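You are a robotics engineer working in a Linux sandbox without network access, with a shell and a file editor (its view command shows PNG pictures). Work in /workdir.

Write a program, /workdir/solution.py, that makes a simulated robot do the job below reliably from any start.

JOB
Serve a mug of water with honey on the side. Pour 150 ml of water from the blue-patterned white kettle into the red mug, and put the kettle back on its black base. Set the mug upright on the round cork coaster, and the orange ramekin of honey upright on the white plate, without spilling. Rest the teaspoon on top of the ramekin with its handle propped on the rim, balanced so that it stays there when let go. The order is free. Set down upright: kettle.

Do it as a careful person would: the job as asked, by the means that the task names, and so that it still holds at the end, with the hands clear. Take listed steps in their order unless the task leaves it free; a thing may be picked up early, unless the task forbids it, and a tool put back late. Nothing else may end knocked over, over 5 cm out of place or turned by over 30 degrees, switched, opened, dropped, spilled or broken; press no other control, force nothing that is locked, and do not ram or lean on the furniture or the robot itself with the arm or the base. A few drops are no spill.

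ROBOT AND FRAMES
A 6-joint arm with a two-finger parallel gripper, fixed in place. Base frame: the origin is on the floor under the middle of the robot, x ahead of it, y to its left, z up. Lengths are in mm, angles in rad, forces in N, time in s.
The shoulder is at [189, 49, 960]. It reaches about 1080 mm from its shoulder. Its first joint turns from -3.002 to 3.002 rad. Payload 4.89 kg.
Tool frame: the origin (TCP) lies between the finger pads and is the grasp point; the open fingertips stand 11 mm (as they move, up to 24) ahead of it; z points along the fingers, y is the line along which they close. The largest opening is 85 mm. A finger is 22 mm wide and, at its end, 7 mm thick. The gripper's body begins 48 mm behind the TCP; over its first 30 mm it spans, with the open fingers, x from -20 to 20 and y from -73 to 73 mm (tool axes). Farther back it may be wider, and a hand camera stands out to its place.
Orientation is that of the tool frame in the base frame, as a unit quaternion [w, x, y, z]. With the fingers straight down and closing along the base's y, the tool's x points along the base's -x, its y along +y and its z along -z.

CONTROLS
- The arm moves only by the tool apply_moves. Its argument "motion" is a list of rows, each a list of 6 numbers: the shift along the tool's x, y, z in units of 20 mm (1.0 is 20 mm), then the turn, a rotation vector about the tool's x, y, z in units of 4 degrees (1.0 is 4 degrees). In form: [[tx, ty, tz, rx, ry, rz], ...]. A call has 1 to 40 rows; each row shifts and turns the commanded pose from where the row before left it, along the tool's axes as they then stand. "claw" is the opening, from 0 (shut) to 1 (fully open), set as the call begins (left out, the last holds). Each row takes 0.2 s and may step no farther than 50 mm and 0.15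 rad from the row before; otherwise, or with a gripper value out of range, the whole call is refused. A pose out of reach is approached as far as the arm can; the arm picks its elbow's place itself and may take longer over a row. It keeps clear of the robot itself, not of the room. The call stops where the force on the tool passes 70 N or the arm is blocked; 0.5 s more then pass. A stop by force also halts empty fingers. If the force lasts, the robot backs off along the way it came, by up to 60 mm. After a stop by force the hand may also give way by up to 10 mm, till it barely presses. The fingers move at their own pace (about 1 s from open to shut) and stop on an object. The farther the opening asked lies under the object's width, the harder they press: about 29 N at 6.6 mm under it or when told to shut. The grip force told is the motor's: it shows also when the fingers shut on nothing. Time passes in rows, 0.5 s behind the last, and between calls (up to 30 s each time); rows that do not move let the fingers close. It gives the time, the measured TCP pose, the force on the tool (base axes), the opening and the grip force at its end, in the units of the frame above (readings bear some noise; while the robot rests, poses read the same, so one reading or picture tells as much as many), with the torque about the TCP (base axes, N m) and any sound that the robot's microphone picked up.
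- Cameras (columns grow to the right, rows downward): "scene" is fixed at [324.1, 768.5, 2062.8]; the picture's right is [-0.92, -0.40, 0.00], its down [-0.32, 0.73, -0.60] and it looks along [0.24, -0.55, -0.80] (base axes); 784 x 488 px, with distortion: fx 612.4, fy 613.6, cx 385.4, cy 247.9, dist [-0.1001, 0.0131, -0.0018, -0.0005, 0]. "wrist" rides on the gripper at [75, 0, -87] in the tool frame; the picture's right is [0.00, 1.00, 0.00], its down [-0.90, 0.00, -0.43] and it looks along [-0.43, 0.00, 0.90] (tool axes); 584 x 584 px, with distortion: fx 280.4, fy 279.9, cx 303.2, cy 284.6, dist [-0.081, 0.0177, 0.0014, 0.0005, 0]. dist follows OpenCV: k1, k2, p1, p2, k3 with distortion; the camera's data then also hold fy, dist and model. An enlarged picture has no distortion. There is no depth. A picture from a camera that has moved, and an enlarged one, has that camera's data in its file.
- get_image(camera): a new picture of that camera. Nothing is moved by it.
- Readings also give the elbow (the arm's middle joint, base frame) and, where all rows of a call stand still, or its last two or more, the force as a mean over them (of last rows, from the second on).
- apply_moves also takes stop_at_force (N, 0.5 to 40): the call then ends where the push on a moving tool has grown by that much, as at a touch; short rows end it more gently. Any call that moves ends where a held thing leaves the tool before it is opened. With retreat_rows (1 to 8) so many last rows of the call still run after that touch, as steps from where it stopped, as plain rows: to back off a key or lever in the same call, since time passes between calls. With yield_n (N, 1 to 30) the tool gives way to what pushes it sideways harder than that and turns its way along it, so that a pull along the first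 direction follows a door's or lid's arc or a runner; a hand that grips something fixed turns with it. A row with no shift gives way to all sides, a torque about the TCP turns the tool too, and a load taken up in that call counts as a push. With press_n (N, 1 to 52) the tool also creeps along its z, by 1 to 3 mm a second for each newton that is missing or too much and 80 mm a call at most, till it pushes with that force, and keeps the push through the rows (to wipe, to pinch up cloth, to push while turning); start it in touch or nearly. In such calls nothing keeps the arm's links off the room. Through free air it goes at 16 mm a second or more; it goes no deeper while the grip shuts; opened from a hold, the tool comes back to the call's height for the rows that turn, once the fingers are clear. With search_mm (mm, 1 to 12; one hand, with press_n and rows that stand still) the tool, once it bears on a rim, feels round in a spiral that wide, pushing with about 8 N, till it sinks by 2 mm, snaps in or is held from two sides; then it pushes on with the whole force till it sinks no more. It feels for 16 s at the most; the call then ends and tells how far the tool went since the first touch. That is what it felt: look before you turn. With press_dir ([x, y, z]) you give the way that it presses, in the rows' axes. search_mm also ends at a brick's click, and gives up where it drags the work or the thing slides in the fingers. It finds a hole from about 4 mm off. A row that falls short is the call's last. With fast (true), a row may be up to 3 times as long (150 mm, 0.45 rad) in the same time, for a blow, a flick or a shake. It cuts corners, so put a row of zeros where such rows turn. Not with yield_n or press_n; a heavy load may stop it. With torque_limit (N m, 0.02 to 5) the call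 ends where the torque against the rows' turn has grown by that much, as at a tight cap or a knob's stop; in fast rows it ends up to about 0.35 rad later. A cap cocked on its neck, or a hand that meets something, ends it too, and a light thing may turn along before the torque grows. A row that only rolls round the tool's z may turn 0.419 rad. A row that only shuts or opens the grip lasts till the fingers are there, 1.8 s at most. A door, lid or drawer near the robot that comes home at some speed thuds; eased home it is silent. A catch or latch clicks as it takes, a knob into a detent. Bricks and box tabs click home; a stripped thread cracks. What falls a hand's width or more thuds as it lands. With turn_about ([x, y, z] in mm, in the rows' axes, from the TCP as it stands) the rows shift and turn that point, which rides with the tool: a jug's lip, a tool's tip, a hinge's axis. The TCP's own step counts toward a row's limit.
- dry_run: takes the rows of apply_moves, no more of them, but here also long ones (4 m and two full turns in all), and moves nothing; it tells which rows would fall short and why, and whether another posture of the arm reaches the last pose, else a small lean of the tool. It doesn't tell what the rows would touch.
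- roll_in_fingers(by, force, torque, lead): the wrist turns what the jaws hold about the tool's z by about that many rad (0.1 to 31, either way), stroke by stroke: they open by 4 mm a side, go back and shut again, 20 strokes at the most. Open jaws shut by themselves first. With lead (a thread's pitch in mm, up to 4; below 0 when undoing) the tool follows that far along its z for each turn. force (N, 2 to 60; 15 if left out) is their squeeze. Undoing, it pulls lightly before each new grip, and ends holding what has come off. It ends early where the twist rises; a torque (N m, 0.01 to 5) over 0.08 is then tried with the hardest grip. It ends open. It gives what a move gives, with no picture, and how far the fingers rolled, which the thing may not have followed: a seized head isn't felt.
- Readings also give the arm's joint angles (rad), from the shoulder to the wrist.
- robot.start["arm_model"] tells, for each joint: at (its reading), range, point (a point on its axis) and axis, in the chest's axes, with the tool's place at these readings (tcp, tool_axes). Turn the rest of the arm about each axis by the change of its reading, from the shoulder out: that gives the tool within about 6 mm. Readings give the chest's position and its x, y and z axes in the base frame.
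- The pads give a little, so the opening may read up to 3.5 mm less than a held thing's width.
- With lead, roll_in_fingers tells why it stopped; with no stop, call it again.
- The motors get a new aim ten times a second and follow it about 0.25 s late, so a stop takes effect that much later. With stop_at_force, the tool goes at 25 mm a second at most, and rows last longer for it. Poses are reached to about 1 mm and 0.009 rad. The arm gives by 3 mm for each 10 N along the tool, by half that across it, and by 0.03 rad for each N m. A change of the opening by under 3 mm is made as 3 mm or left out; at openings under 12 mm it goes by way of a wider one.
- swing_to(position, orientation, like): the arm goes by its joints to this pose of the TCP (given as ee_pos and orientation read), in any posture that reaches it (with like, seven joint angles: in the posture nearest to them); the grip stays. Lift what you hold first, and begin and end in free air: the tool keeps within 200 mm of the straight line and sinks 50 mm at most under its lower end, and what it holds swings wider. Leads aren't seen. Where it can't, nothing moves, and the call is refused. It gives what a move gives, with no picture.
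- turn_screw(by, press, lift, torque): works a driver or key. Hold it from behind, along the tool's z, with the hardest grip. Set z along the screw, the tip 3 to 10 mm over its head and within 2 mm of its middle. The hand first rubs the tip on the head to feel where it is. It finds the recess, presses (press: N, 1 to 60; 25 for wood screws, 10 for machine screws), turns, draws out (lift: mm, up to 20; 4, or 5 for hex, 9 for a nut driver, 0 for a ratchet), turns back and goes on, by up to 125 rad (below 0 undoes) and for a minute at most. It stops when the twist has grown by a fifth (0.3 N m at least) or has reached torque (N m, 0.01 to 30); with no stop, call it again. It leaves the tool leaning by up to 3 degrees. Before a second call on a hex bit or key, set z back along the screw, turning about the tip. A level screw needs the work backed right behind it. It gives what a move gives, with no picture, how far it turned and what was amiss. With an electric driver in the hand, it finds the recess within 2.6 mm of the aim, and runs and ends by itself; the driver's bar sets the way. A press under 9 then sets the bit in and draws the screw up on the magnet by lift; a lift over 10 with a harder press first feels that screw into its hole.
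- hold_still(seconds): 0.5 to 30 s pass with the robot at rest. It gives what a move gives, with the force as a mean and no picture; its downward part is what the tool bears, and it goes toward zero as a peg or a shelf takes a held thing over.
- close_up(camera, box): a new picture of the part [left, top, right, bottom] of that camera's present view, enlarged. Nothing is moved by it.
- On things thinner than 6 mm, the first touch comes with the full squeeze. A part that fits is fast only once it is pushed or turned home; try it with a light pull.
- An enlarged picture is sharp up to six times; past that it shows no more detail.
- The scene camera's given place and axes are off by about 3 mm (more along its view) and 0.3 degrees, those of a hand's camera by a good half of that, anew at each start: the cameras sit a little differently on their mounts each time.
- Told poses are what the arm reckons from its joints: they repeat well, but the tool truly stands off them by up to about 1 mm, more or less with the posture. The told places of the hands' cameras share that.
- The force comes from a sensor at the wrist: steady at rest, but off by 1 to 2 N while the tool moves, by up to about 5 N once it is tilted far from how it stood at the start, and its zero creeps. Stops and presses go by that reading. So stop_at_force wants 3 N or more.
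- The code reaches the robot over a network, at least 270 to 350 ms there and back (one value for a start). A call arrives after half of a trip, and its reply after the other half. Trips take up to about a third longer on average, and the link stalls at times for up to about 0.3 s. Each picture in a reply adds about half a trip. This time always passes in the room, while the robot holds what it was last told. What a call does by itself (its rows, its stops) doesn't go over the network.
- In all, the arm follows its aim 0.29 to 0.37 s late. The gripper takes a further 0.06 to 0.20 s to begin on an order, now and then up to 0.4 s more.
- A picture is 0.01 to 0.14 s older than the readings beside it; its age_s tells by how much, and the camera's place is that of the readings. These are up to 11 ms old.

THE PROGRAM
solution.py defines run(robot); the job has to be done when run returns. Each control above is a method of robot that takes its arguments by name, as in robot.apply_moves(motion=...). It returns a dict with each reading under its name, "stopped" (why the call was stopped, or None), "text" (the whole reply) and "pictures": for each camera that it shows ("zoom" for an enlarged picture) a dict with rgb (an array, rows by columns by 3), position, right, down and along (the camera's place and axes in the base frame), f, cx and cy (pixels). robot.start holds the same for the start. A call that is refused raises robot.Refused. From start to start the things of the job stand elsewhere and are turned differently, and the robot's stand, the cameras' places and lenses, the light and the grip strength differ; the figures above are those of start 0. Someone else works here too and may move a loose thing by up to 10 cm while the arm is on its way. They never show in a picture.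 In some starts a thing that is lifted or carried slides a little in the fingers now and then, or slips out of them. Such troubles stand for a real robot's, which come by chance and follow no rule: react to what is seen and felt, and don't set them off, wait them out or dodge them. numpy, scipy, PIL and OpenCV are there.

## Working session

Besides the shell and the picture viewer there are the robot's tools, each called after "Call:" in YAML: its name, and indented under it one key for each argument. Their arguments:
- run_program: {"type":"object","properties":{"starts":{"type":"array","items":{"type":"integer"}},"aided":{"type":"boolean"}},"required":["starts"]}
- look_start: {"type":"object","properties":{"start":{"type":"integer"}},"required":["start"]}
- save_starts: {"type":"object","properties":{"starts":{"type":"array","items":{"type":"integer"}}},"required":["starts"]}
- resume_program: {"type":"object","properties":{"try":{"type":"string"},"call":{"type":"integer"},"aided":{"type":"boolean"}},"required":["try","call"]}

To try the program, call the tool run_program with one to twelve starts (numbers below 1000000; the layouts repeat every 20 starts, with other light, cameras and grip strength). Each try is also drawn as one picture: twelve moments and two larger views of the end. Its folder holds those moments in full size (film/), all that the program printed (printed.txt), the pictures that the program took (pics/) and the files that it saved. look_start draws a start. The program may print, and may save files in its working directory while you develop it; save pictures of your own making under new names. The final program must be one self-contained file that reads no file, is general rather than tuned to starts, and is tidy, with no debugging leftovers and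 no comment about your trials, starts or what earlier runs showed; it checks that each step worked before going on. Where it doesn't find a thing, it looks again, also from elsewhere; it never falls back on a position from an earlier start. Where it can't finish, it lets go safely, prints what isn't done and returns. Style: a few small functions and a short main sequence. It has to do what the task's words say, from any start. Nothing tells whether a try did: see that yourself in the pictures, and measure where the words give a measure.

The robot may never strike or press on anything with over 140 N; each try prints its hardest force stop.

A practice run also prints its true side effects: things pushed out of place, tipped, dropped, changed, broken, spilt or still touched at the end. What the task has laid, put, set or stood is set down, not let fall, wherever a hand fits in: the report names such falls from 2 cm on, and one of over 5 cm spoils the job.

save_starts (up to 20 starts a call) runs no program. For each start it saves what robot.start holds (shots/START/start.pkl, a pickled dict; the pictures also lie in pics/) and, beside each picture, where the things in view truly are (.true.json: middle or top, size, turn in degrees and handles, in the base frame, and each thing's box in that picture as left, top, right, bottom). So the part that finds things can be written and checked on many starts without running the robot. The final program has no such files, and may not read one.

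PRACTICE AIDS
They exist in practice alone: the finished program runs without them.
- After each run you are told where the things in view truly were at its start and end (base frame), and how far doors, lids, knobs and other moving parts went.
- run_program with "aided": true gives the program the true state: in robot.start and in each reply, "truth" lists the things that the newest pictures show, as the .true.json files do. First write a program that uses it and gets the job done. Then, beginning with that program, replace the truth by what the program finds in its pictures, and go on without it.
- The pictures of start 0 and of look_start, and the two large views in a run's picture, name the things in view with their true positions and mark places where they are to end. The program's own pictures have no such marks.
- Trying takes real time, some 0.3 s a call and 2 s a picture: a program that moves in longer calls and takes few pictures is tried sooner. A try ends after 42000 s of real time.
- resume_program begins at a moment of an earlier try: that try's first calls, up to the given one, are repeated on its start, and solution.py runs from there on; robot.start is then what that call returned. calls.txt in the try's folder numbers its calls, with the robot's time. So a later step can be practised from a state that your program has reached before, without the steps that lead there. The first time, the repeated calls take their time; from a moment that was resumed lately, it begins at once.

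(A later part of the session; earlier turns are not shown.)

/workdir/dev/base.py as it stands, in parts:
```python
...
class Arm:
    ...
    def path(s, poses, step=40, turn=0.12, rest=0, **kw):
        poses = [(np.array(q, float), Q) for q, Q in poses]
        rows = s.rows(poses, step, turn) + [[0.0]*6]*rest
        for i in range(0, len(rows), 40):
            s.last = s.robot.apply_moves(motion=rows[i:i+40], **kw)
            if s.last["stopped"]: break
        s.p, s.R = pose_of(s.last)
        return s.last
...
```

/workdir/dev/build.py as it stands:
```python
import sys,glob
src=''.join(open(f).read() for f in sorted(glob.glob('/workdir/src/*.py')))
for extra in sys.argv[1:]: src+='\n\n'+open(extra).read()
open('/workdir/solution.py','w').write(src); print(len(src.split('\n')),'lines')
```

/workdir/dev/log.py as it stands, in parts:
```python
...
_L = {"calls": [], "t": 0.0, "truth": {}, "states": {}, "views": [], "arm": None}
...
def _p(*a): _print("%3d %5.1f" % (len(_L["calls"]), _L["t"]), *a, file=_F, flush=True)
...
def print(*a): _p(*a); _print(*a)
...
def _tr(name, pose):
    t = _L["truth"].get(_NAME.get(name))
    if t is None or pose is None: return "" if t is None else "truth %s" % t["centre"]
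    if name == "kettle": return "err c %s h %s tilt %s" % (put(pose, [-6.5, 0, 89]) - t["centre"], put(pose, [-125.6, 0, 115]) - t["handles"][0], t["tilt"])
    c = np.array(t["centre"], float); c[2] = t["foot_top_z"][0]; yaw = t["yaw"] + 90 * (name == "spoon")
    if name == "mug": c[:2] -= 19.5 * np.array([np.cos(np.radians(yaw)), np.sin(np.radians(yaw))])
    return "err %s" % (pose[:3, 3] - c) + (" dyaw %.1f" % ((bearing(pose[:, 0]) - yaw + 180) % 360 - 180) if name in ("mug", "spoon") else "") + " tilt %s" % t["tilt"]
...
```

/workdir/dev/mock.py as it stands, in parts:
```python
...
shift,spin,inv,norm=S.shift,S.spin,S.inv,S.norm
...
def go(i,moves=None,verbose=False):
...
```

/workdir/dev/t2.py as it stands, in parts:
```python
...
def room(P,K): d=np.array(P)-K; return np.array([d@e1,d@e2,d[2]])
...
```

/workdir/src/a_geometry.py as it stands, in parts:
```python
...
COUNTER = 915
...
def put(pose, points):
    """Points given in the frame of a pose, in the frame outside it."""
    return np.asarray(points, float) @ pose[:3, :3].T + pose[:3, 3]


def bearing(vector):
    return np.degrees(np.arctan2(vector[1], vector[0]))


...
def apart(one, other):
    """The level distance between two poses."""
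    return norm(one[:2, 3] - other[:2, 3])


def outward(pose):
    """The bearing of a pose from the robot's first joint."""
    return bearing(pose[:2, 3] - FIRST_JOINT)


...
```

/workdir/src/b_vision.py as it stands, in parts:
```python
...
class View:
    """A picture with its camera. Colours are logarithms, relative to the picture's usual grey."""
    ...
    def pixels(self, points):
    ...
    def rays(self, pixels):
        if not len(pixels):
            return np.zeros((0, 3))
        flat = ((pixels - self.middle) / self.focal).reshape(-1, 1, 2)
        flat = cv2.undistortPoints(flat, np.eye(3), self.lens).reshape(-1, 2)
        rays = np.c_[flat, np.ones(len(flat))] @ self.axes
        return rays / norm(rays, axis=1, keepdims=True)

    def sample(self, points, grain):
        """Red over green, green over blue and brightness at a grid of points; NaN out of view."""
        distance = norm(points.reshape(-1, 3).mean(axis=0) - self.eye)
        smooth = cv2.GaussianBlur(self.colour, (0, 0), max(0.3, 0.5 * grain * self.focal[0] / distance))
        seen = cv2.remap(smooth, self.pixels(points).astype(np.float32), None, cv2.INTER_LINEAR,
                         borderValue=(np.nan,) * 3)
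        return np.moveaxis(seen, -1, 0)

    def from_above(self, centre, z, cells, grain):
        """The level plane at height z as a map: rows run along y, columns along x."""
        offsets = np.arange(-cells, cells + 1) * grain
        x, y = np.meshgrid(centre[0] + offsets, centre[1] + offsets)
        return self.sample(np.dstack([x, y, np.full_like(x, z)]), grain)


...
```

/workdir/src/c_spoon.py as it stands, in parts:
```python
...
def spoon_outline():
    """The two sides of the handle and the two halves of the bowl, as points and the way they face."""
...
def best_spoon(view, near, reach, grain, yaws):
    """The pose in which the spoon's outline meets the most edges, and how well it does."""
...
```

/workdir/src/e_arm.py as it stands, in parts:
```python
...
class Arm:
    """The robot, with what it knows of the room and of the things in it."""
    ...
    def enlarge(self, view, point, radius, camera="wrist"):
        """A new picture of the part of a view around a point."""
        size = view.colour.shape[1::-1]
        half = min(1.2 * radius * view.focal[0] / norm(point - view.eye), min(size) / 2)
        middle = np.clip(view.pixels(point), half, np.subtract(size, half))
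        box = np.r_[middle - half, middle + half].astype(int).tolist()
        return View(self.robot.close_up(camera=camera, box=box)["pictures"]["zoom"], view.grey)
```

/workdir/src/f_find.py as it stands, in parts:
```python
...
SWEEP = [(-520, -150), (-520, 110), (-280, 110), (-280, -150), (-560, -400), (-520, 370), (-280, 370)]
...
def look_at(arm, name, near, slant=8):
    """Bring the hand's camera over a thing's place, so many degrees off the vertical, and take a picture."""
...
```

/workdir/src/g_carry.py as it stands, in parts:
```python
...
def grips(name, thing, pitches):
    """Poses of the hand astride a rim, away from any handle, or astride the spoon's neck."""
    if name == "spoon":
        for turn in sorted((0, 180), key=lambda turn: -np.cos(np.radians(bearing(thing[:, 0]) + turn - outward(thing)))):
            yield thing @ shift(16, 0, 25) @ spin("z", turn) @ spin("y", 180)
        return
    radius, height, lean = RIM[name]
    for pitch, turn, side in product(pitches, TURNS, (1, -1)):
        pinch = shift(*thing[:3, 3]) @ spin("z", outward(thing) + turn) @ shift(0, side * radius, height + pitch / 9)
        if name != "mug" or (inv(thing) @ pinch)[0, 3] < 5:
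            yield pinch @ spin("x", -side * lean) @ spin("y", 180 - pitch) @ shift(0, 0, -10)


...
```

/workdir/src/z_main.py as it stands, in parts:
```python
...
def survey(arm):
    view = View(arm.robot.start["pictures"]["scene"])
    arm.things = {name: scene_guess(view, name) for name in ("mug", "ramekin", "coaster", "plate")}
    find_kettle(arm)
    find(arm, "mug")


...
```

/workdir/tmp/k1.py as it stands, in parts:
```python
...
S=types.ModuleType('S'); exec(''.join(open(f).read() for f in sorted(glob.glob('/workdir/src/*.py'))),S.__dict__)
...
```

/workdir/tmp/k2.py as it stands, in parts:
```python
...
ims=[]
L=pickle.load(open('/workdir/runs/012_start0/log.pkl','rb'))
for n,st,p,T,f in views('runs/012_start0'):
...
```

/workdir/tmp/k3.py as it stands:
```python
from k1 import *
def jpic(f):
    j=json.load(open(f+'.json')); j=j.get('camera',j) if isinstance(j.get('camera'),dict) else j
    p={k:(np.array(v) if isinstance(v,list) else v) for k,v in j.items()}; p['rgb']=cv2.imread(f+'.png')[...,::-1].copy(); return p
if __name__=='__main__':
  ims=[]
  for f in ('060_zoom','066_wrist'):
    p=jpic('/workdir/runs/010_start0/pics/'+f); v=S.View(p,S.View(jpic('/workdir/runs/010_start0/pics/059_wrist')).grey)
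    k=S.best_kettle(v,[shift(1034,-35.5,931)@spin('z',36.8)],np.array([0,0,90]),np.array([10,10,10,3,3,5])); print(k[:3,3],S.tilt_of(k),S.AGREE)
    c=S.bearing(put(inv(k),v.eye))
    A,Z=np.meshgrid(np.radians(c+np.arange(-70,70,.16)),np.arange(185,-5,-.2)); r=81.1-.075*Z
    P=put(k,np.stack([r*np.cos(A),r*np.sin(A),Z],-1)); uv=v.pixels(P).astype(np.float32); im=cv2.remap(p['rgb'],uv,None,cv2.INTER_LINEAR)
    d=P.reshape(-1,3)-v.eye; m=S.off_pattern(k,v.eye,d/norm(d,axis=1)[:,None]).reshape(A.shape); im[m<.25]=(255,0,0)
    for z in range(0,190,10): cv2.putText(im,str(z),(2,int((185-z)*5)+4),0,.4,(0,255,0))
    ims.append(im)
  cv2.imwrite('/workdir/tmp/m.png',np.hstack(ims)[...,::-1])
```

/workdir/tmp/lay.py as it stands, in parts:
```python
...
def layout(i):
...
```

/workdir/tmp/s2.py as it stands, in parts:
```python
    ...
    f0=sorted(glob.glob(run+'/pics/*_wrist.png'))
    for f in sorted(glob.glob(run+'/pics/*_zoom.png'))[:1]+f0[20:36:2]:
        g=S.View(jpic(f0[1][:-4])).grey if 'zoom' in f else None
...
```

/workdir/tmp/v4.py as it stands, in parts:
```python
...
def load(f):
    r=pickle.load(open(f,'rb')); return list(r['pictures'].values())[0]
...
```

```bash
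cd /workdir && python3 - <<'E'
def sub(f,a,b):
    s=open('src/'+f).read(); assert s.count(a)==1,(f,a,s.count(a)); open('src/'+f,'w').write(s.replace(a,b))
sub('g_carry.py','''        for turn in sorted((0, 180), key=lambda turn: -np.cos(np.radians(bearing(thing[:, 0]) + turn - outward(thing)))):
            yield thing @ shift(16, 0, 25) @ spin("z", turn) @ spin("y", 180)
        return''','''        ahead = np.cos(np.radians(bearing(thing[:, 0]) - outward(thing))) > 0
        for pitch, turn in product(pitches[:2], (0, 180) if ahead else (180, 0)):
            yield thing @ shift(16, 0, pitch / 5) @ spin("z", turn) @ spin("y", 180 - pitch) @ shift(0, 0, -25)
        return''')
E
cat > tmp/s5.py <<'E'
import sys; sys.path.insert(0,'/workdir/dev'); sys.argv=['x']
from mock import *
for i,D in ((16,815),(16,829),(16,897),(15,828),(15,875)):
    c=np.array(layout(i)['plate'][0][:2])-[60,0]; print('plate',D); go(i,{'plate':c/norm(c)*(D-norm(c))})
E
python3 tmp/s5.py 2>&1 | uniq -c | cut -c1-220
cat > dev/sp.py <<'E'
def _main(robot):
    arm = Arm(robot); survey(arm); out = []
    for x, y in SWEEP:
        near = shift(*arm.room[:2, 3] + (x, y), COUNTER)
        view = look_at(arm, "spoon", near)
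        pose, score = best_spoon(view, near[:3, 3], 140, 1.5, range(0, 360, 3))
        pose, score = best_spoon(view, pose[:3, 3], 4, 0.5, bearing(pose[:, 0]) + np.arange(-4, 4.1, 0.5))
        z = arm.enlarge(view, pose[:3, 3], 75)
        p2, s2 = best_spoon(z, pose[:3, 3], 4, 0.5, bearing(pose[:, 0]) + np.arange(-4, 4.1, 0.5))
        _p("sweep", x, y, "%.2f zoom %.2f" % (score, s2), _tr("spoon", p2)); out.append((len(_L["calls"]), p2))
    t = _L["truth"].get("teaspoon") or _T
    true = shift(*t["centre"][:2], COUNTER) @ spin("z", t["yaw"] + 90)
    for slant in (8, 25):
        view = look_at(arm, "spoon", true, slant)
        for v in (view, arm.enlarge(view, true[:3, 3], 75)):
            p2, s2 = best_spoon(v, true[:3, 3], 4, 0.5, bearing(true[:, 0]) + np.arange(-4, 4.1, 0.5))
            _p("slant", slant, "%.2f" % s2, _tr("spoon", p2))
_t0 = _truth
def _truth(r):
    global _T
    _t0(r); _T = _L["truth"].get("teaspoon") or globals().get("_T")
E
python3 dev/build.py dev/log.py dev/sp.py
```

```text
      1 plate 815
      1 Done
      1 16 time 260 calls 109 pics 51 ml 163 plan 3s take_kettle:None[r1,1,0]
      1 plate 829
      1 Done
      1 16 time 259 calls 109 pics 51 ml 163 plan 4s take_kettle:None[r1,1,0]
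      1 plate 897
      4 Trouble: there is no clear way
      1 Not done: spoon on the ramekin
      1 16 time 369 calls 147 pics 58 ml 163 plan 6s carry_to:ramekin[r5,1,22] take_kettle:None[r1,1,0]
      1 plate 828
      1 Done
      1 15 time 260 calls 110 pics 52 ml 163 plan 4s take_kettle:None[r1,1,0] return_kettle:kettle[r1,1,0]
      1 plate 875
      1 Done
      1 15 time 260 calls 110 pics 52 ml 163 plan 5s take_kettle:None[r1,1,0] return_kettle:kettle[r1,1,0] carry_to:spoon[r1,1,16]
1106 lines
```

Call:
run_program:
  starts: [105,102,114,107,103,104,111,112,113,116,118,119]
  aided: true

```text
start 105: the program ran to its end; ended at 54 s after 32 calls; force stops 0; side effects: teaspoon lies in ramekin, not on its rim; picture: runs/016_start105/film.png
truly, at the start (base frame, mm): ceramic kettle middle [1099.0, -39.0, 1020.0], turned -143.0 degrees; mug middle [780.0, 183.0, 962.0], turned 54.0 degrees; cork coaster middle [602.0, 26.0, 918.0], turned -145.0 degrees; ramekin middle [783.0, -131.0, 936.0], turned -86.0 degrees; side plate middle [659.0, -335.0, 927.0], turned 56.0 degrees; teaspoon middle [571.0, -143.0, 919.0], turned 60.0 degrees
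truly, at the end (base frame, mm): ceramic kettle middle [1099.0, -39.0, 1020.0], turned -143.0 degrees; mug middle [780.0, 183.0, 962.0], turned 54.0 degrees; cork coaster middle [602.0, 26.0, 918.0], turned -145.0 degrees; ramekin middle [783.0, -131.0, 936.0], turned -86.0 degrees; side plate middle [659.0, -335.0, 927.0], turned 56.0 degrees; teaspoon middle [571.0, -143.0, 919.0], turned 60.0 degrees; cake fork middle [502.0, 177.0, 919.0], turned -45.0 degrees
truly, parts that move: kettle lid turns from 0 (shut) to 82 (open) degrees: -0 at the start, -0 to -0 on the way, -0 at the end; sink light switch turns from 0 (shut) to 40 (open) degrees: 40 at the start, 40 to 40 on the way, 40 at the end; faucet spout turns from -35 (shut) to 70 (open) degrees: 0 at the start, 0 to 0 on the way, 0 at the end; faucet lever turns from 0 (shut) to 50 (open) degrees: -0 at the start, -0 to -0 on the way, -0 at the end

start 102: the program ran to its end; ended at 52 s after 32 calls; force stops 0; side effects: teaspoon lies in ramekin, not on its rim; picture: runs/016_start102/film.png
truly, at the start (base frame, mm): ceramic kettle middle [1064.0, -4.0, 1020.0], turned -143.0 degrees; mug middle [739.0, 342.0, 962.0], turned 26.0 degrees; cork coaster middle [542.0, 3.0, 918.0], turned 44.0 degrees; ramekin middle [713.0, 144.0, 936.0], turned -50.0 degrees; side plate middle [698.0, -387.0, 927.0], turned 38.0 degrees; teaspoon middle [680.0, -206.0, 919.0], turned -61.0 degrees
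truly, at the end (base frame, mm): ceramic kettle middle [1064.0, -4.0, 1020.0], turned -143.0 degrees; cork coaster middle [542.0, 3.0, 918.0], turned 44.0 degrees; ramekin middle [713.0, 144.0, 936.0], turned -50.0 degrees; side plate middle [698.0, -387.0, 927.0], turned 38.0 degrees; teaspoon middle [680.0, -206.0, 919.0], turned -61.0 degrees
truly, parts that move: kettle lid turns from 0 (shut) to 82 (open) degrees: -0 at the start, -0 to -0 on the way, -0 at the end; kettle switch turns from 0 (shut) to 14 (open) degrees: -0 at the start, -0 to -0 on the way, -0 at the end; sink light switch turns from 0 (shut) to 40 (open) degrees: 40 at the start, 40 to 40 on the way, 40 at the end; faucet spout turns from -35 (shut) to 70 (open) degrees: 0 at the start, 0 to 0 on the way, 0 at the end; faucet lever turns from 0 (shut) to 50 (open) degrees: -0 at the start, -0 to -0 on the way, -0 at the end; pan drawer slides from 0 (shut) to 450 (open) mm: 0 at the start, 0 to 0 on the way, 0 at the end

start 114: the program ran to its end; ended at 49 s after 32 calls; force stops 0; side effects: teaspoon lies in ramekin, not on its rim; picture: runs/016_start114/film.png
truly, at the start (base frame, mm): ceramic kettle middle [1099.0, 31.0, 1020.0], turned -143.0 degrees; mug middle [944.0, 334.0, 962.0], turned -175.0 degrees; cork coaster middle [689.0, 130.0, 918.0], turned -160.0 degrees; ramekin middle [835.0, 73.0, 936.0], turned 6.0 degrees; side plate middle [728.0, -334.0, 927.0], turned -122.0 degrees; teaspoon middle [586.0, -67.0, 919.0], turned -77.0 degrees
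truly, at the end (base frame, mm): ceramic kettle middle [1099.0, 31.0, 1020.0], turned -143.0 degrees; mug middle [944.0, 334.0, 962.0], turned -175.0 degrees; cork coaster middle [689.0, 130.0, 918.0], turned -160.0 degrees; ramekin middle [835.0, 73.0, 936.0], turned 6.0 degrees; side plate middle [728.0, -334.0, 927.0], turned -122.0 degrees; teaspoon middle [586.0, -67.0, 919.0], turned -77.0 degrees; cake fork middle [502.0, 248.0, 919.0], turned -45.0 degrees
truly, parts that move: kettle lid turns from 0 (shut) to 82 (open) degrees: -0 at the start, -0 to -0 on the way, -0 at the end; sink light switch turns from 0 (shut) to 40 (open) degrees: 40 at the start, 40 to 40 on the way, 40 at the end; faucet spout turns from -35 (shut) to 70 (open) degrees: 0 at the start, 0 to 0 on the way, 0 at the end

start 107: the program ran to its end; ended at 54 s after 32 calls; force stops 0; side effects: teaspoon lies in ramekin, not on its rim; picture: runs/016_start107/film.png
truly, at the start (base frame, mm): ceramic kettle middle [1099.0, -39.0, 1020.0], turned -143.0 degrees; mug middle [854.0, 228.0, 962.0], turned 104.0 degrees; cork coaster middle [673.0, 6.0, 918.0], turned -171.0 degrees; ramekin middle [547.0, -1.0, 936.0], turned 128.0 degrees; side plate middle [667.0, -334.0, 927.0], turned 52.0 degrees; teaspoon middle [449.0, -214.0, 919.0], turned 22.0 degrees; cake fork middle [502.0, 177.0, 919.0], turned -45.0 degrees
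truly, at the end (base frame, mm): ceramic kettle middle [1099.0, -39.0, 1020.0], turned -143.0 degrees; mug middle [854.0, 228.0, 962.0], turned 104.0 degrees; cork coaster middle [673.0, 6.0, 918.0], turned -171.0 degrees; ramekin middle [547.0, -1.0, 936.0], turned 128.0 degrees; side plate middle [667.0, -334.0, 927.0], turned 52.0 degrees; teaspoon middle [449.0, -214.0, 919.0], turned 22.0 degrees; cake fork middle [502.0, 177.0, 919.0], turned -45.0 degrees
truly, parts that move: kettle lid turns from 0 (shut) to 82 (open) degrees: -0 at the start, -0 to -0 on the way, -0 at the end; sink light switch turns from 0 (shut) to 40 (open) degrees: 40 at the start, 40 to 40 on the way, 40 at the end; faucet spout turns from -35 (shut) to 70 (open) degrees: 0 at the start, 0 to 0 on the way, 0 at the end; faucet lever turns from 0 (shut) to 50 (open) degrees: -0 at the start, -0 to -0 on the way, -0 at the end

start 103: the program ran to its end; ended at 51 s after 32 calls; force stops 0; side effects: teaspoon lies in ramekin, not on its rim; picture: runs/016_start103/film.png
truly, at the start (base frame, mm): ceramic kettle middle [1028.0, 31.0, 1020.0], turned -143.0 degrees; mug middle [748.0, 219.0, 962.0], turned 59.0 degrees; cork coaster middle [501.0, 190.0, 918.0], turned -30.0 degrees; ramekin middle [822.0, -69.0, 936.0], turned -131.0 degrees; side plate middle [609.0, -276.0, 927.0], turned 149.0 degrees; teaspoon middle [467.0, -14.0, 919.0], turned -81.0 degrees; cake fork middle [431.0, 248.0, 919.0], turned -45.0 degrees
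truly, at the end (base frame, mm): ceramic kettle middle [1028.0, 31.0, 1020.0], turned -143.0 degrees; mug middle [748.0, 219.0, 962.0], turned 59.0 degrees; cork coaster middle [501.0, 190.0, 918.0], turned -30.0 degrees; ramekin middle [822.0, -69.0, 936.0], turned -131.0 degrees; side plate middle [609.0, -276.0, 927.0], turned 149.0 degrees; teaspoon middle [467.0, -14.0, 919.0], turned -81.0 degrees; cake fork middle [431.0, 248.0, 919.0], turned -45.0 degrees
truly, parts that move: kettle lid turns from 0 (shut) to 82 (open) degrees: -0 at the start, -0 to -0 on the way, -0 at the end; sink light switch turns from 0 (shut) to 40 (open) degrees: 40 at the start, 40 to 40 on the way, 40 at the end; faucet spout turns from -35 (shut) to 70 (open) degrees: 0 at the start, 0 to 0 on the way, 0 at the end; faucet lever turns from 0 (shut) to 50 (open) degrees: -0 at the start, -0 to -0 on the way, -0 at the end

start 104: the program ran to its end; ended at 51 s after 32 calls; force stops 0; side effects: teaspoon lies in ramekin, not on its rim; picture: runs/016_start104/film.png
truly, at the start (base frame, mm): ceramic kettle middle [1099.0, -39.0, 1020.0], turned -143.0 degrees; mug middle [754.0, 113.0, 962.0], turned 64.0 degrees; cork coaster middle [579.0, 148.0, 918.0], turned -46.0 degrees; ramekin middle [800.0, -96.0, 936.0], turned 78.0 degrees; side plate middle [757.0, -323.0, 927.0], turned -17.0 degrees; teaspoon middle [503.0, -149.0, 919.0], turned -150.0 degrees
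truly, at the end (base frame, mm): ceramic kettle middle [1099.0, -39.0, 1020.0], turned -143.0 degrees; mug middle [754.0, 113.0, 962.0], turned 64.0 degrees; cork coaster middle [579.0, 148.0, 918.0], turned -46.0 degrees; ramekin middle [800.0, -96.0, 936.0], turned 78.0 degrees; side plate middle [757.0, -323.0, 927.0], turned -17.0 degrees; teaspoon middle [503.0, -149.0, 919.0], turned -150.0 degrees; cake fork middle [502.0, 177.0, 919.0], turned -45.0 degrees
truly, parts that move: kettle lid turns from 0 (shut) to 82 (open) degrees: -0 at the start, -0 to -0 on the way, -0 at the end; sink light switch turns from 0 (shut) to 40 (open) degrees: 40 at the start, 40 to 40 on the way, 40 at the end; faucet spout turns from -35 (shut) to 70 (open) degrees: 0 at the start, 0 to 0 on the way, 0 at the end; faucet lever turns from 0 (shut) to 50 (open) degrees: -0 at the start, -0 to -0 on the way, -0 at the end

start 111: the program ran to its end; ended at 50 s after 32 calls; force stops 0; side effects: teaspoon lies in ramekin, not on its rim; picture: runs/016_start111/film.png
truly, at the start (base frame, mm): ceramic kettle middle [1028.0, -40.0, 1020.0], turned -143.0 degrees; mug middle [669.0, 368.0, 962.0], turned -20.0 degrees; cork coaster middle [594.0, 7.0, 918.0], turned -102.0 degrees; ramekin middle [467.0, 53.0, 936.0], turned -47.0 degrees; side plate middle [758.0, -240.0, 927.0], turned -98.0 degrees; teaspoon middle [480.0, -114.0, 919.0], turned 91.0 degrees
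truly, at the end (base frame, mm): ceramic kettle middle [1028.0, -40.0, 1020.0], turned -143.0 degrees; mug middle [669.0, 368.0, 962.0], turned -20.0 degrees; cork coaster middle [594.0, 7.0, 918.0], turned -102.0 degrees; ramekin middle [467.0, 53.0, 936.0], turned -47.0 degrees; side plate middle [758.0, -240.0, 927.0], turned -98.0 degrees; teaspoon middle [480.0, -114.0, 919.0], turned 91.0 degrees; cake fork middle [431.0, 177.0, 919.0], turned -45.0 degrees
truly, parts that move: kettle lid turns from 0 (shut) to 82 (open) degrees: -0 at the start, -0 to -0 on the way, -0 at the end; sink light switch turns from 0 (shut) to 40 (open) degrees: 40 at the start, 40 to 40 on the way, 40 at the end; faucet spout turns from -35 (shut) to 70 (open) degrees: 0 at the start, 0 to 0 on the way, 0 at the end; faucet lever turns from 0 (shut) to 50 (open) degrees: -0 at the start, -0 to -0 on the way, -0 at the end

start 112: the program ran to its end; ended at 51 s after 32 calls; force stops 0; side effects: teaspoon lies in ramekin, not on its rim; picture: runs/016_start112/film.png
truly, at the start (base frame, mm): ceramic kettle middle [1099.0, -39.0, 1020.0], turned -143.0 degrees; mug middle [953.0, 268.0, 962.0], turned -76.0 degrees; cork coaster middle [557.0, 62.0, 918.0], turned -111.0 degrees; ramekin middle [819.0, -62.0, 936.0], turned -12.0 degrees; side plate middle [705.0, -398.0, 927.0], turned -90.0 degrees; teaspoon middle [479.0, -201.0, 919.0], turned 162.0 degrees; cake fork middle [502.0, 177.0, 919.0], turned -45.0 degrees
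truly, at the end (base frame, mm): ceramic kettle middle [1099.0, -39.0, 1020.0], turned -143.0 degrees; mug middle [953.0, 268.0, 962.0], turned -76.0 degrees; cork coaster middle [557.0, 62.0, 918.0], turned -111.0 degrees; ramekin middle [819.0, -62.0, 936.0], turned -12.0 degrees; side plate middle [705.0, -398.0, 927.0], turned -90.0 degrees; teaspoon middle [479.0, -201.0, 919.0], turned 162.0 degrees; cake fork middle [502.0, 177.0, 919.0], turned -45.0 degrees
truly, parts that move: kettle lid turns from 0 (shut) to 82 (open) degrees: -0 at the start, -0 to -0 on the way, -0 at the end; sink light switch turns from 0 (shut) to 40 (open) degrees: 40 at the start, 40 to 40 on the way, 40 at the end; faucet spout turns from -35 (shut) to 70 (open) degrees: 0 at the start, 0 to 0 on the way, 0 at the end; faucet lever turns from 0 (shut) to 50 (open) degrees: -0 at the start, -0 to -0 on the way, -0 at the end

start 113: the program ran to its end; ended at 49 s after 32 calls; force stops 0; side effects: teaspoon lies in ramekin, not on its rim; picture: runs/016_start113/film.png
truly, at the start (base frame, mm): ceramic kettle middle [1028.0, -40.0, 1020.0], turned -143.0 degrees; mug middle [742.0, 124.0, 962.0], turned -152.0 degrees; cork coaster middle [595.0, 16.0, 918.0], turned 21.0 degrees; ramekin middle [754.0, -93.0, 936.0], turned -75.0 degrees; side plate middle [721.0, -339.0, 927.0], turned 141.0 degrees; teaspoon middle [441.0, -223.0, 919.0], turned 0.0 degrees
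truly, at the end (base frame, mm): ceramic kettle middle [1028.0, -40.0, 1020.0], turned -143.0 degrees; mug middle [742.0, 124.0, 962.0], turned -152.0 degrees; cork coaster middle [595.0, 16.0, 918.0], turned 21.0 degrees; ramekin middle [754.0, -93.0, 936.0], turned -75.0 degrees; side plate middle [721.0, -339.0, 927.0], turned 141.0 degrees; teaspoon middle [441.0, -223.0, 919.0], turned 0.0 degrees; cake fork middle [431.0, 177.0, 919.0], turned -45.0 degrees
truly, parts that move: kettle lid turns from 0 (shut) to 82 (open) degrees: -0 at the start, -0 to -0 on the way, -0 at the end; sink light switch turns from 0 (shut) to 40 (open) degrees: 40 at the start, 40 to 40 on the way, 40 at the end; faucet spout turns from -35 (shut) to 70 (open) degrees: 0 at the start, 0 to 0 on the way, 0 at the end; faucet lever turns from 0 (shut) to 50 (open) degrees: -0 at the start, -0 to -0 on the way, -0 at the end

start 116: the program ran to its end; ended at 50 s after 32 calls; force stops 0; side effects: teaspoon lies in ramekin, not on its rim; picture: runs/016_start116/film.png
truly, at the start (base frame, mm): ceramic kettle middle [1099.0, -39.0, 1020.0], turned -143.0 degrees; mug middle [867.0, 172.0, 962.0], turned 90.0 degrees; cork coaster middle [675.0, 197.0, 918.0], turned -39.0 degrees; ramekin middle [739.0, 81.0, 936.0], turned -18.0 degrees; side plate middle [776.0, -363.0, 927.0], turned -39.0 degrees; teaspoon middle [570.0, -202.0, 919.0], turned 60.0 degrees; cake fork middle [502.0, 177.0, 919.0], turned -45.0 degrees
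truly, at the end (base frame, mm): ceramic kettle middle [1099.0, -39.0, 1020.0], turned -143.0 degrees; mug middle [867.0, 172.0, 962.0], turned 90.0 degrees; cork coaster middle [675.0, 197.0, 918.0], turned -39.0 degrees; ramekin middle [739.0, 81.0, 936.0], turned -18.0 degrees; side plate middle [776.0, -363.0, 927.0], turned -39.0 degrees; teaspoon middle [570.0, -202.0, 919.0], turned 60.0 degrees; cake fork middle [502.0, 177.0, 919.0], turned -45.0 degrees
truly, parts that move: kettle lid turns from 0 (shut) to 82 (open) degrees: -0 at the start, -0 to -0 on the way, -0 at the end; sink light switch turns from 0 (shut) to 40 (open) degrees: 40 at the start, 40 to 40 on the way, 40 at the end; kettle switch turns from 0 (shut) to 14 (open) degrees: -0 at the start, -0 to -0 on the way, -0 at the end; faucet lever turns from 0 (shut) to 50 (open) degrees: -0 at the start, -0 to -0 on the way, -0 at the end; pan drawer slides from 0 (shut) to 450 (open) mm: 0 at the start, 0 to 0 on the way, 0 at the end

start 118: the program ran to its end; ended at 58 s after 32 calls; force stops 0; side effects: teaspoon lies in ramekin, not on its rim; picture: runs/016_start118/film.png
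truly, at the start (base frame, mm): ceramic kettle middle [1064.0, -75.0, 1020.0], turned -143.0 degrees; mug middle [887.0, 260.0, 962.0], turned 176.0 degrees; cork coaster middle [528.0, 52.0, 918.0], turned -56.0 degrees; ramekin middle [613.0, -249.0, 936.0], turned -147.0 degrees; side plate middle [738.0, -346.0, 927.0], turned -37.0 degrees; teaspoon middle [473.0, -339.0, 919.0], turned 68.0 degrees; cake fork middle [467.0, 142.0, 919.0], turned -45.0 degrees
truly, at the end (base frame, mm): ceramic kettle middle [1064.0, -75.0, 1020.0], turned -143.0 degrees; mug middle [887.0, 260.0, 962.0], turned 176.0 degrees; cork coaster middle [528.0, 52.0, 918.0], turned -56.0 degrees; ramekin middle [613.0, -249.0, 936.0], turned -147.0 degrees; side plate middle [738.0, -346.0, 927.0], turned -37.0 degrees; teaspoon middle [473.0, -339.0, 919.0], turned 68.0 degrees
truly, parts that move: kettle lid turns from 0 (shut) to 82 (open) degrees: -0 at the start, -0 to -0 on the way, -0 at the end; sink light switch turns from 0 (shut) to 40 (open) degrees: 40 at the start, 40 to 40 on the way, 40 at the end; faucet spout turns from -35 (shut) to 70 (open) degrees: 0 at the start, 0 to 0 on the way, 0 at the end; faucet lever turns from 0 (shut) to 50 (open) degrees: -0 at the start, -0 to -0 on the way, -0 at the end

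start 119: the program ran to its end; ended at 49 s after 32 calls; force stops 0; side effects: teaspoon lies in ramekin, not on its rim; picture: runs/016_start119/film.png
truly, at the start (base frame, mm): ceramic kettle middle [1099.0, 31.0, 1020.0], turned -143.0 degrees; mug middle [908.0, 285.0, 962.0], turned 134.0 degrees; cork coaster middle [566.0, 76.0, 918.0], turned -144.0 degrees; ramekin middle [847.0, 132.0, 936.0], turned -160.0 degrees; side plate middle [706.0, -58.0, 927.0], turned -105.0 degrees; teaspoon middle [464.0, -117.0, 919.0], turned 72.0 degrees; cake fork middle [502.0, 248.0, 919.0], turned -45.0 degrees
truly, at the end (base frame, mm): ceramic kettle middle [1099.0, 31.0, 1020.0], turned -143.0 degrees; mug middle [908.0, 285.0, 962.0], turned 134.0 degrees; cork coaster middle [566.0, 76.0, 918.0], turned -144.0 degrees; ramekin middle [847.0, 132.0, 936.0], turned -160.0 degrees; side plate middle [706.0, -58.0, 927.0], turned -105.0 degrees; teaspoon middle [464.0, -117.0, 919.0], turned 72.0 degrees; cake fork middle [502.0, 248.0, 919.0], turned -45.0 degrees
truly, parts that move: kettle lid turns from 0 (shut) to 82 (open) degrees: -0 at the start, -0 to -0 on the way, -0 at the end; sink light switch turns from 0 (shut) to 40 (open) degrees: 40 at the start, 40 to 40 on the way, 40 at the end; faucet spout turns from -35 (shut) to 70 (open) degrees: 0 at the start, 0 to 0 on the way, 0 at the end
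```

```bash
cd /workdir; for r in runs/016*; do echo "${r:14} K:$(grep -c 'spot_kettle None' $r/log.txt) $(grep -E 'sweep|slant' $r/log.txt | python3 -c "
import sys,re,numpy as np
o=[]
for l in sys.stdin:
    m=re.search(r'err \[([^]]*)\] dyaw (\S+)',l); e=np.array(m[1].split(),float) if m else np.array([99,99]); ok=np.hypot(*e[:2])<8 and abs(float(m[2]))<5
    w=l.split()
    o.append((('T' if ok else 'f')+w[5][1:]+'/'+w[7][1:]) if 'sweep' in l else ('s' if ok else 'X')+w[4][1:]+('(%.1f,%s)'%(np.hypot(*e[:2]),m[2]) if len(o)==8 else ''))
print(*o)")"; done
```

```text
102 K:0 T.54/.62 f.47/.55 f.32/.22 T.70/.71 f.44/.42 f.32/.25 f.27/.25 s.67 s.63(1.0,0.5) s.58 s.66
103 K:0 T.69/.67 f.46/.51 f.31/.20 f.27/.23 f.45/.47 f.30/.24 f.36/.25 s.63 s.73(1.1,0.0) s.52 s.68
104 K:0 T.72/.76 f.46/.54 f.33/.21 f.31/.27 f.44/.42 f.28/.24 f.30/.23 s.61 s.70(0.7,-0.5) s.41 s.62
105 K:0 f.44/.31 f.45/.47 f.35/.35 f.31/.27 f.44/.44 f.37/.25 f.29/.26 s.59 s.72(3.5,0.0) s.55 s.65
107 K:0 T.60/.61 f.43/.46 f.26/.25 f.25/.26 f.48/.34 f.37/.27 f.41/.36 s.50 s.72(2.5,0.5) s.49 s.61
111 K:0 T.68/.74 f.46/.50 f.27/.20 f.27/.24 f.39/.40 f.32/.29 f.28/.21 s.60 s.80(1.4,0.0) s.51 s.64
112 K:0 T.71/.80 f.47/.54 f.24/.19 f.21/.17 f.46/.45 f.33/.24 f.35/.41 s.60 s.77(1.6,0.0) s.54 s.65
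113 K:0 T.67/.70 f.50/.59 f.28/.27 f.31/.26 f.48/.37 f.32/.24 f.37/.29 s.62 s.73(2.1,0.0) s.66 s.79
114 K:0 T.59/.67 f.42/.48 f.30/.21 f.22/.22 f.42/.41 f.29/.23 f.32/.32 s.63 s.71(2.2,0.0) s.49 s.65
116 K:0 T.53/.71 f.46/.58 f.37/.33 f.33/.30 f.42/.40 f.28/.22 f.29/.24 s.57 s.73(0.5,0.5) s.52 s.62
118 K:0 T.63/.62 f.48/.47 f.30/.24 f.34/.29 f.51/.46 f.28/.19 f.39/.29 s.58 s.72(3.8,0.0) s.52 s.65
119 K:0 f.40/.36 f.47/.54 f.35/.27 f.30/.24 f.46/.40 f.35/.20 f.38/.31 s.68 s.76(0.5,0.0) s.58 s.71
```

```bash
cd /workdir/tmp && cat > s6.py <<'E'
from k3 import *
import re
data=[]
for run in sorted(glob.glob('/workdir/runs/016_*')):
    L=pickle.load(open(run+'/log.pkl','rb')); zs=sorted(glob.glob(run+'/pics/*_zoom.png'))[1:]
    calls=[c for c in L['calls'] if c[0]=='close_up'][1:]
    T=None
    for c in L['calls']:
        t=c[2].get('truth'); t=t['things'] if isinstance(t,dict) else t or []
        for x in t:
            if x['name']=='teaspoon': T=x
    true=shift(*T['centre'][:2],915)@spin('z',T['yaw']+90)
    for z in zs:
        n=int(z[-12:-9]); w=z[:-12]+'%03d_wrist'%(n-1)
        pw=jpic(w); pz=jpic(z[:-4]); vw=S.View(pw); vz=S.View(pz,vw.grey)
        c=vz.eye+vz.rays(np.array([[pz['rgb'].shape[1]/2,pz['rgb'].shape[0]/2]]))[0]*1; d=c-vz.eye; c=vz.eye+d*(915-vz.eye[2])/d[2]
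        p,s=S.best_spoon(vw,c,30,1.5,range(0,360,3)); p,s=S.best_spoon(vz,p[:3,3],4,.5,S.bearing(p[:,0])+np.arange(-4,4.1,.5))
        ok=S.apart(p,true)<8 and p[:3,0]@true[:3,0]>.99
        data.append((z[14:],pw,pz,p,s,ok,true))
pickle.dump(data,open('zooms.pkl','wb'))
ims=[]
for ok in (True,False):
  sel=sorted([d for d in data if d[5]==ok],key=lambda d:d[4]*(1 if ok else -1))[:(12 if ok else 20)]
  for f,pw,pz,p,s,ok,true in sel:
    v=S.View(pz); X,Y=np.meshgrid(np.arange(-85,85,.5),np.arange(-25,25,.5)); uv=v.pixels(put(p,np.dstack([X,Y,X*0+5]))).astype(np.float32)
    im=cv2.remap(np.ascontiguousarray(pz['rgb']),uv,None,cv2.INTER_CUBIC); cv2.putText(im,'%s %.2f'%(f[9:12]+f[-13:-9],s),(2,10),0,.38,(255,255,0)); ims.append(im)
cv2.imwrite('m.png',np.vstack([np.hstack(ims[i:i+4]) for i in range(0,len(ims),4)])[...,::-1])
E
python3 s6.py
```

```text
Traceback (most recent call last):
  File "/workdir/tmp/s6.py", line 15, in <module>
    pw=jpic(w); pz=jpic(z[:-4]); vw=S.View(pw); vz=S.View(pz,vw.grey)
  File "/workdir/tmp/k3.py", line 3, in jpic
    j=json.load(open(f+'.json')); j=j.get('camera',j) if isinstance(j.get('camera'),dict) else j
                ~~~~^^^^^^^^^^^
FileNotFoundError: [Errno 2] No such file or directory: '/workdir/runs/016_start104/pics/023_wrist.json'
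```

View /workdir/tmp/m.png

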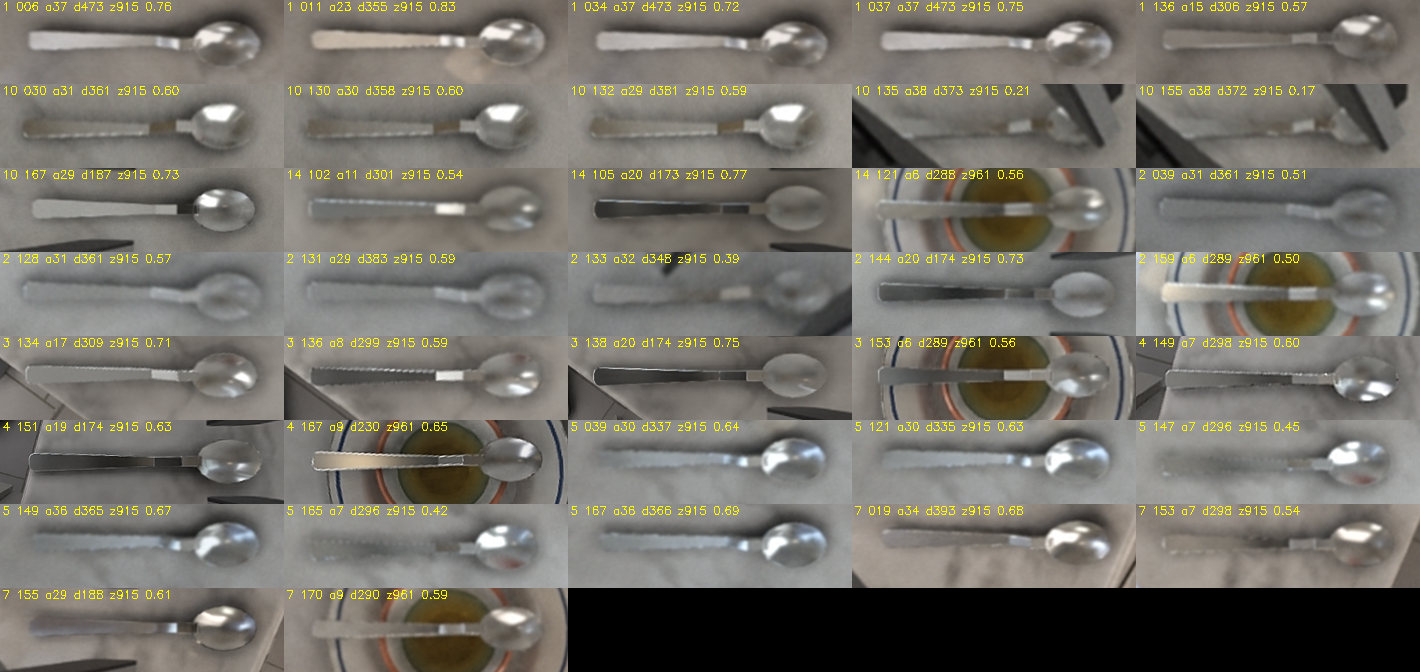

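```bash
cd /workdir/tmp && sed -i "s#w=z\[:-12\]+'%03d_wrist'%(n-1)#w=max(f for f in glob.glob(run+'/pics/*_wrist.png') if f<z)[:-4]#" s6.py && python3 s6.py && echo ok
```

```text
ok
```

View /workdir/tmp/m.png

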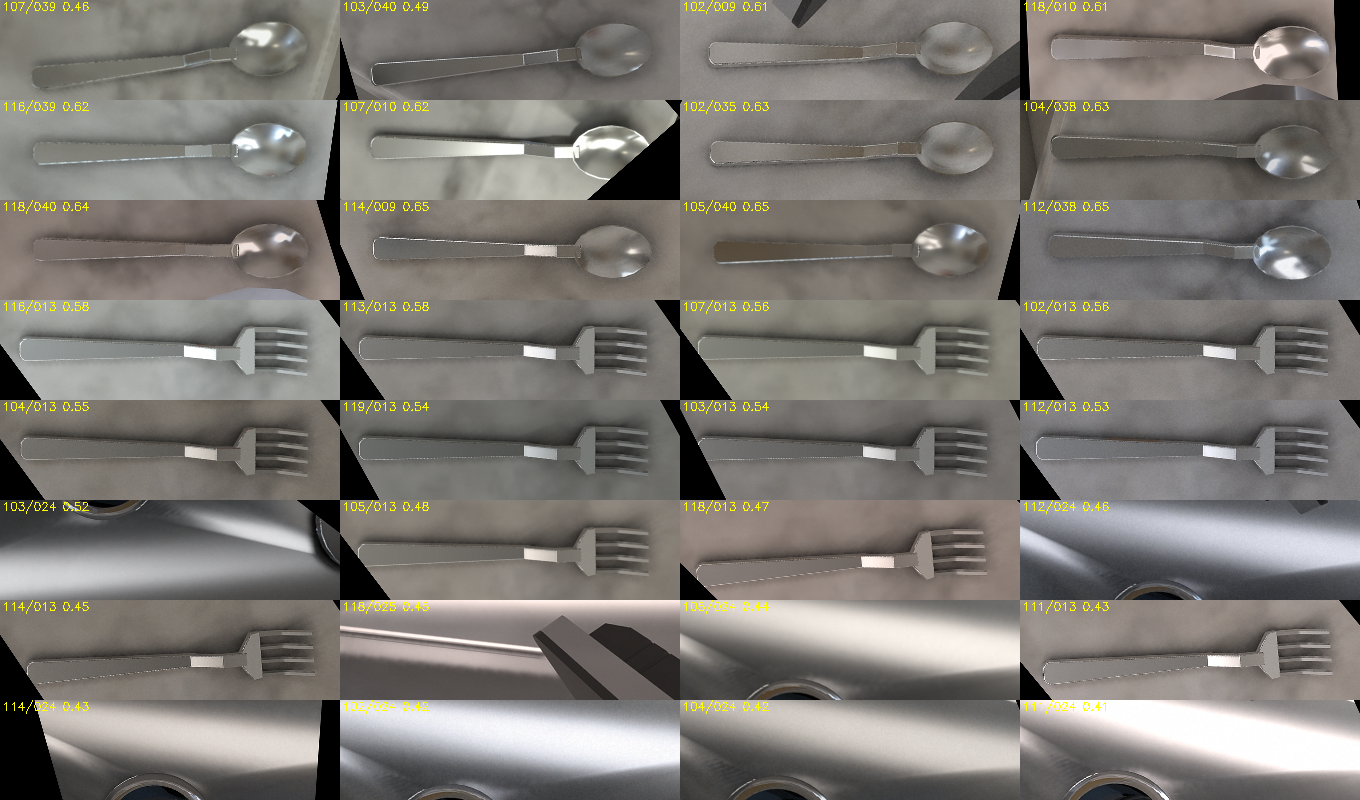

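```bash
cd /workdir/tmp && cat > s7.py <<'E'
from k3 import *
data=pickle.load(open('zooms.pkl','rb'))
def edge_map(view, near, z, cells, grain, soft, hp):
    fine = int(round(grain / 0.5))
    light = view.from_above(near, z, cells * fine, 0.5)[2]
    slope = np.nan_to_num(cv2.Sobel(light, cv2.CV_32F, 1, 0) / 4 + 1j * cv2.Sobel(light, cv2.CV_32F, 0, 1) / 4)
    if hp: slope = slope - (cv2.GaussianBlur(slope.real,(0,0),hp)+1j*cv2.GaussianBlur(slope.imag,(0,0),hp))
    edges = slope ** 2 / (np.abs(slope) ** 2 + soft ** 2)
    edges = cv2.GaussianBlur(np.dstack([edges.real, edges.imag]), (0, 0), 0.4 + 0.5 * fine)[::fine, ::fine]
    return edges[..., 0] + 1j * edges[..., 1]
def arcs(a,b,n):
    angles = np.linspace(a,b,n); half = 50 + 19.3 * np.cos(angles) + 13.3j * np.sin(angles)
    facing = np.exp(2j * np.arctan2(19.3 * np.sin(angles), 13.3 * np.cos(angles))); return [(half, facing), (half.conj(), facing.conj())]
def best(view, near, reach, grain, yaws, soft=.04, hp=0):
    cells, border = int(reach / grain), int(75 / grain); width = 2 * cells + 1
    maps = [edge_map(view, near, near[2] + z, cells + border, grain, soft, hp) for z in (2.3, 7.5)]
    def match(edges, points, facing, turn):
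        corners = np.round(points * turn / grain) + border * (1 + 1j)
        weights = np.conj(facing * turn ** 2 * np.ones(len(points))).astype(np.complex64)
        total = sum(edges[int(c.imag):, int(c.real):][:width, :width] * w for c, w in zip(corners, weights))
        return np.maximum(total.real / len(points), 0)
    b=(-1,0,0,0,0)
    for yaw in yaws:
        turn = np.exp(1j * np.radians(yaw))
        h=[match(maps[0],*l,turn) for l in S.spoon_outline()[0]]; f=[match(maps[1],*l,turn) for l in arcs(.15,.85,6)]; r=[match(maps[1],*l,turn) for l in arcs(1.1,2.75,8)]
        score=((h[0]+h[1])/2*f[0]*f[1]*(r[0]+r[1])/2)**.25
        i=np.unravel_index(score.argmax(), score.shape); 
        if score.max()>b[0]: b=(score.max(),*i,yaw,[float(x[i]) for x in h+f+r])
    score,row,column,yaw,parts=b
    return shift(*(near + grain * np.array([column - cells, row - cells, 0]))) @ spin("z", yaw), score, parts
if __name__=='__main__':
  for soft,hp in ((.04,0),(.04,6),(.025,6),(.06,6),(.04,3)):
    R={True:[],False:[]}
    for f,pw,pz,p,s,ok,true in data:
        ok=S.apart(p,true)<20 and p[:3,0]@true[:3,0]>.95
        if s<.35 and not ok: continue
        q=true if ok else p
        v=S.View(pz,S.View(pw).grey); p2,s2,parts=best(v,q[:3,3],6,.5,S.bearing(q[:,0])+np.arange(-5,5.1,1),soft,hp); R[ok].append(round(float(s2),2))
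    print(soft,hp,'true',sorted(R[True])[:8],np.median(R[True]),'false',sorted(R[False])[-8:])
E
time python3 s7.py
```

```text
0.04 0 true [0.24, 0.48, 0.53, 0.54, 0.55, 0.57, 0.57, 0.58] 0.66 false [0.42, 0.42, 0.42, 0.43, 0.44, 0.45, 0.48, 0.48]
0.04 6 true [0.2, 0.47, 0.49, 0.53, 0.54, 0.54, 0.56, 0.56] 0.63 false [0.37, 0.38, 0.4, 0.42, 0.48, 0.48, 0.51, 0.51]
0.025 6 true [0.2, 0.51, 0.55, 0.58, 0.61, 0.61, 0.61, 0.61] 0.67 false [0.42, 0.43, 0.5, 0.51, 0.52, 0.54, 0.55, 0.57]
0.06 6 true [0.18, 0.42, 0.43, 0.44, 0.47, 0.48, 0.49, 0.49] 0.57 false [0.32, 0.32, 0.33, 0.33, 0.41, 0.42, 0.44, 0.46]
0.04 3 true [0.23, 0.43, 0.44, 0.46, 0.47, 0.47, 0.51, 0.53] 0.6 false [0.32, 0.35, 0.4, 0.41, 0.41, 0.41, 0.45, 0.49]
real	0m14.753s
user	0m14.199s
sys	0m1.341s
```

```bash
cd /workdir/tmp && cat > s8.py <<'E'
from s7 import *
np.set_printoptions(precision=2)
R=[]
for f,pw,pz,p,s,ok,true in data:
    ok=S.apart(p,true)<20 and p[:3,0]@true[:3,0]>.95
    if s<.35 and not ok: continue
    q=true if ok else p
    v=S.View(pz,S.View(pw).grey); p2,s2,parts=best(v,q[:3,3],6,.5,S.bearing(q[:,0])+np.arange(-5,5.1,1),.04,6)
    X,Y=np.meshgrid(np.arange(46,64,.5),np.arange(-8,8.1,.5)); l=np.nan_to_num(v.sample(put(p2,np.dstack([X,Y,X*0+6])),.5)[2])
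    sl=np.diff(l,axis=0); sl=(sl/(np.abs(sl)+.02)).mean(axis=1); t=np.abs(np.diff(sl)).mean()
    R.append((ok,round(float(s2),2),f[9:12]+f[-13:-9],np.array(parts),round(float(t),2)))
for r in sorted([r for r in R if r[0]],key=lambda r:r[1])[:8]+sorted([r for r in R if not r[0]],key=lambda r:-r[1])[:14]: print(*r)
print(sorted(r[4] for r in R if r[0]))
E
python3 s8.py
```

```text
True 0.2 107/010 [0.26 0.48 0.03 0.35 0.17 0.74] 0.16
True 0.47 104/038 [0.55 0.63 0.35 0.31 0.74 0.78] 0.08
True 0.49 111/039 [0.79 0.85 0.31 0.41 0.41 0.67] 0.09
True 0.53 103/040 [0.74 0.78 0.41 0.34 0.76 0.69] 0.08
True 0.54 105/040 [0.85 0.38 0.42 0.5  0.67 0.65] 0.08
True 0.54 118/010 [0.44 0.68 0.33 0.63 0.59 0.87] 0.1
True 0.56 102/009 [0.6  0.51 0.72 0.4  0.68 0.55] 0.08
True 0.56 107/039 [0.64 0.46 0.38 0.64 0.68 0.8 ] 0.09
False 0.51 103/032 [0.79 0.46 0.82 0.46 0.04 0.52] 0.11
False 0.51 118/032 [0.58 0.69 0.41 0.8  0.55 0.11] 0.06
False 0.48 107/032 [0.46 0.33 0.72 0.67 0.   0.56] 0.06
False 0.48 112/031 [0.22 0.32 0.69 0.63 0.41 0.47] 0.12
False 0.42 119/028 [0.58 0.65 0.55 0.3  0.38 0.23] 0.15
False 0.4 105/017 [0.16 0.33 0.53 0.65 0.25 0.36] 0.1
False 0.38 118/025 [0.36 0.79 0.18 0.58 0.26 0.45] 0.06
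False 0.37 113/024 [0.9  0.09 0.17 0.47 0.27 0.72] 0.09
False 0.34 103/013 [0.61 0.62 0.19 0.25 0.3  0.58] 0.26
False 0.34 116/024 [0.15 0.07 0.76 0.46 0.6  0.12] 0.11
False 0.34 119/024 [0.11 0.09 0.64 0.43 0.36 0.6 ] 0.13
False 0.32 118/013 [0.15 0.86 0.14 0.34 0.11 0.75] 0.25
False 0.3 116/013 [0.51 0.82 0.13 0.23 0.13 0.71] 0.23
False 0.29 113/013 [0.27 0.55 0.13 0.32 0.23 0.68] 0.34
[0.06, 0.07, 0.07, 0.08, 0.08, 0.08, 0.08, 0.08, 0.08, 0.08, 0.08, 0.08, 0.09, 0.09, 0.09, 0.09, 0.09, 0.09, 0.09, 0.09, 0.09, 0.09, 0.09, 0.09, 0.1, 0.1, 0.1, 0.11, 0.11, 0.12, 0.12, 0.12, 0.15, 0.16, 0.16]
```

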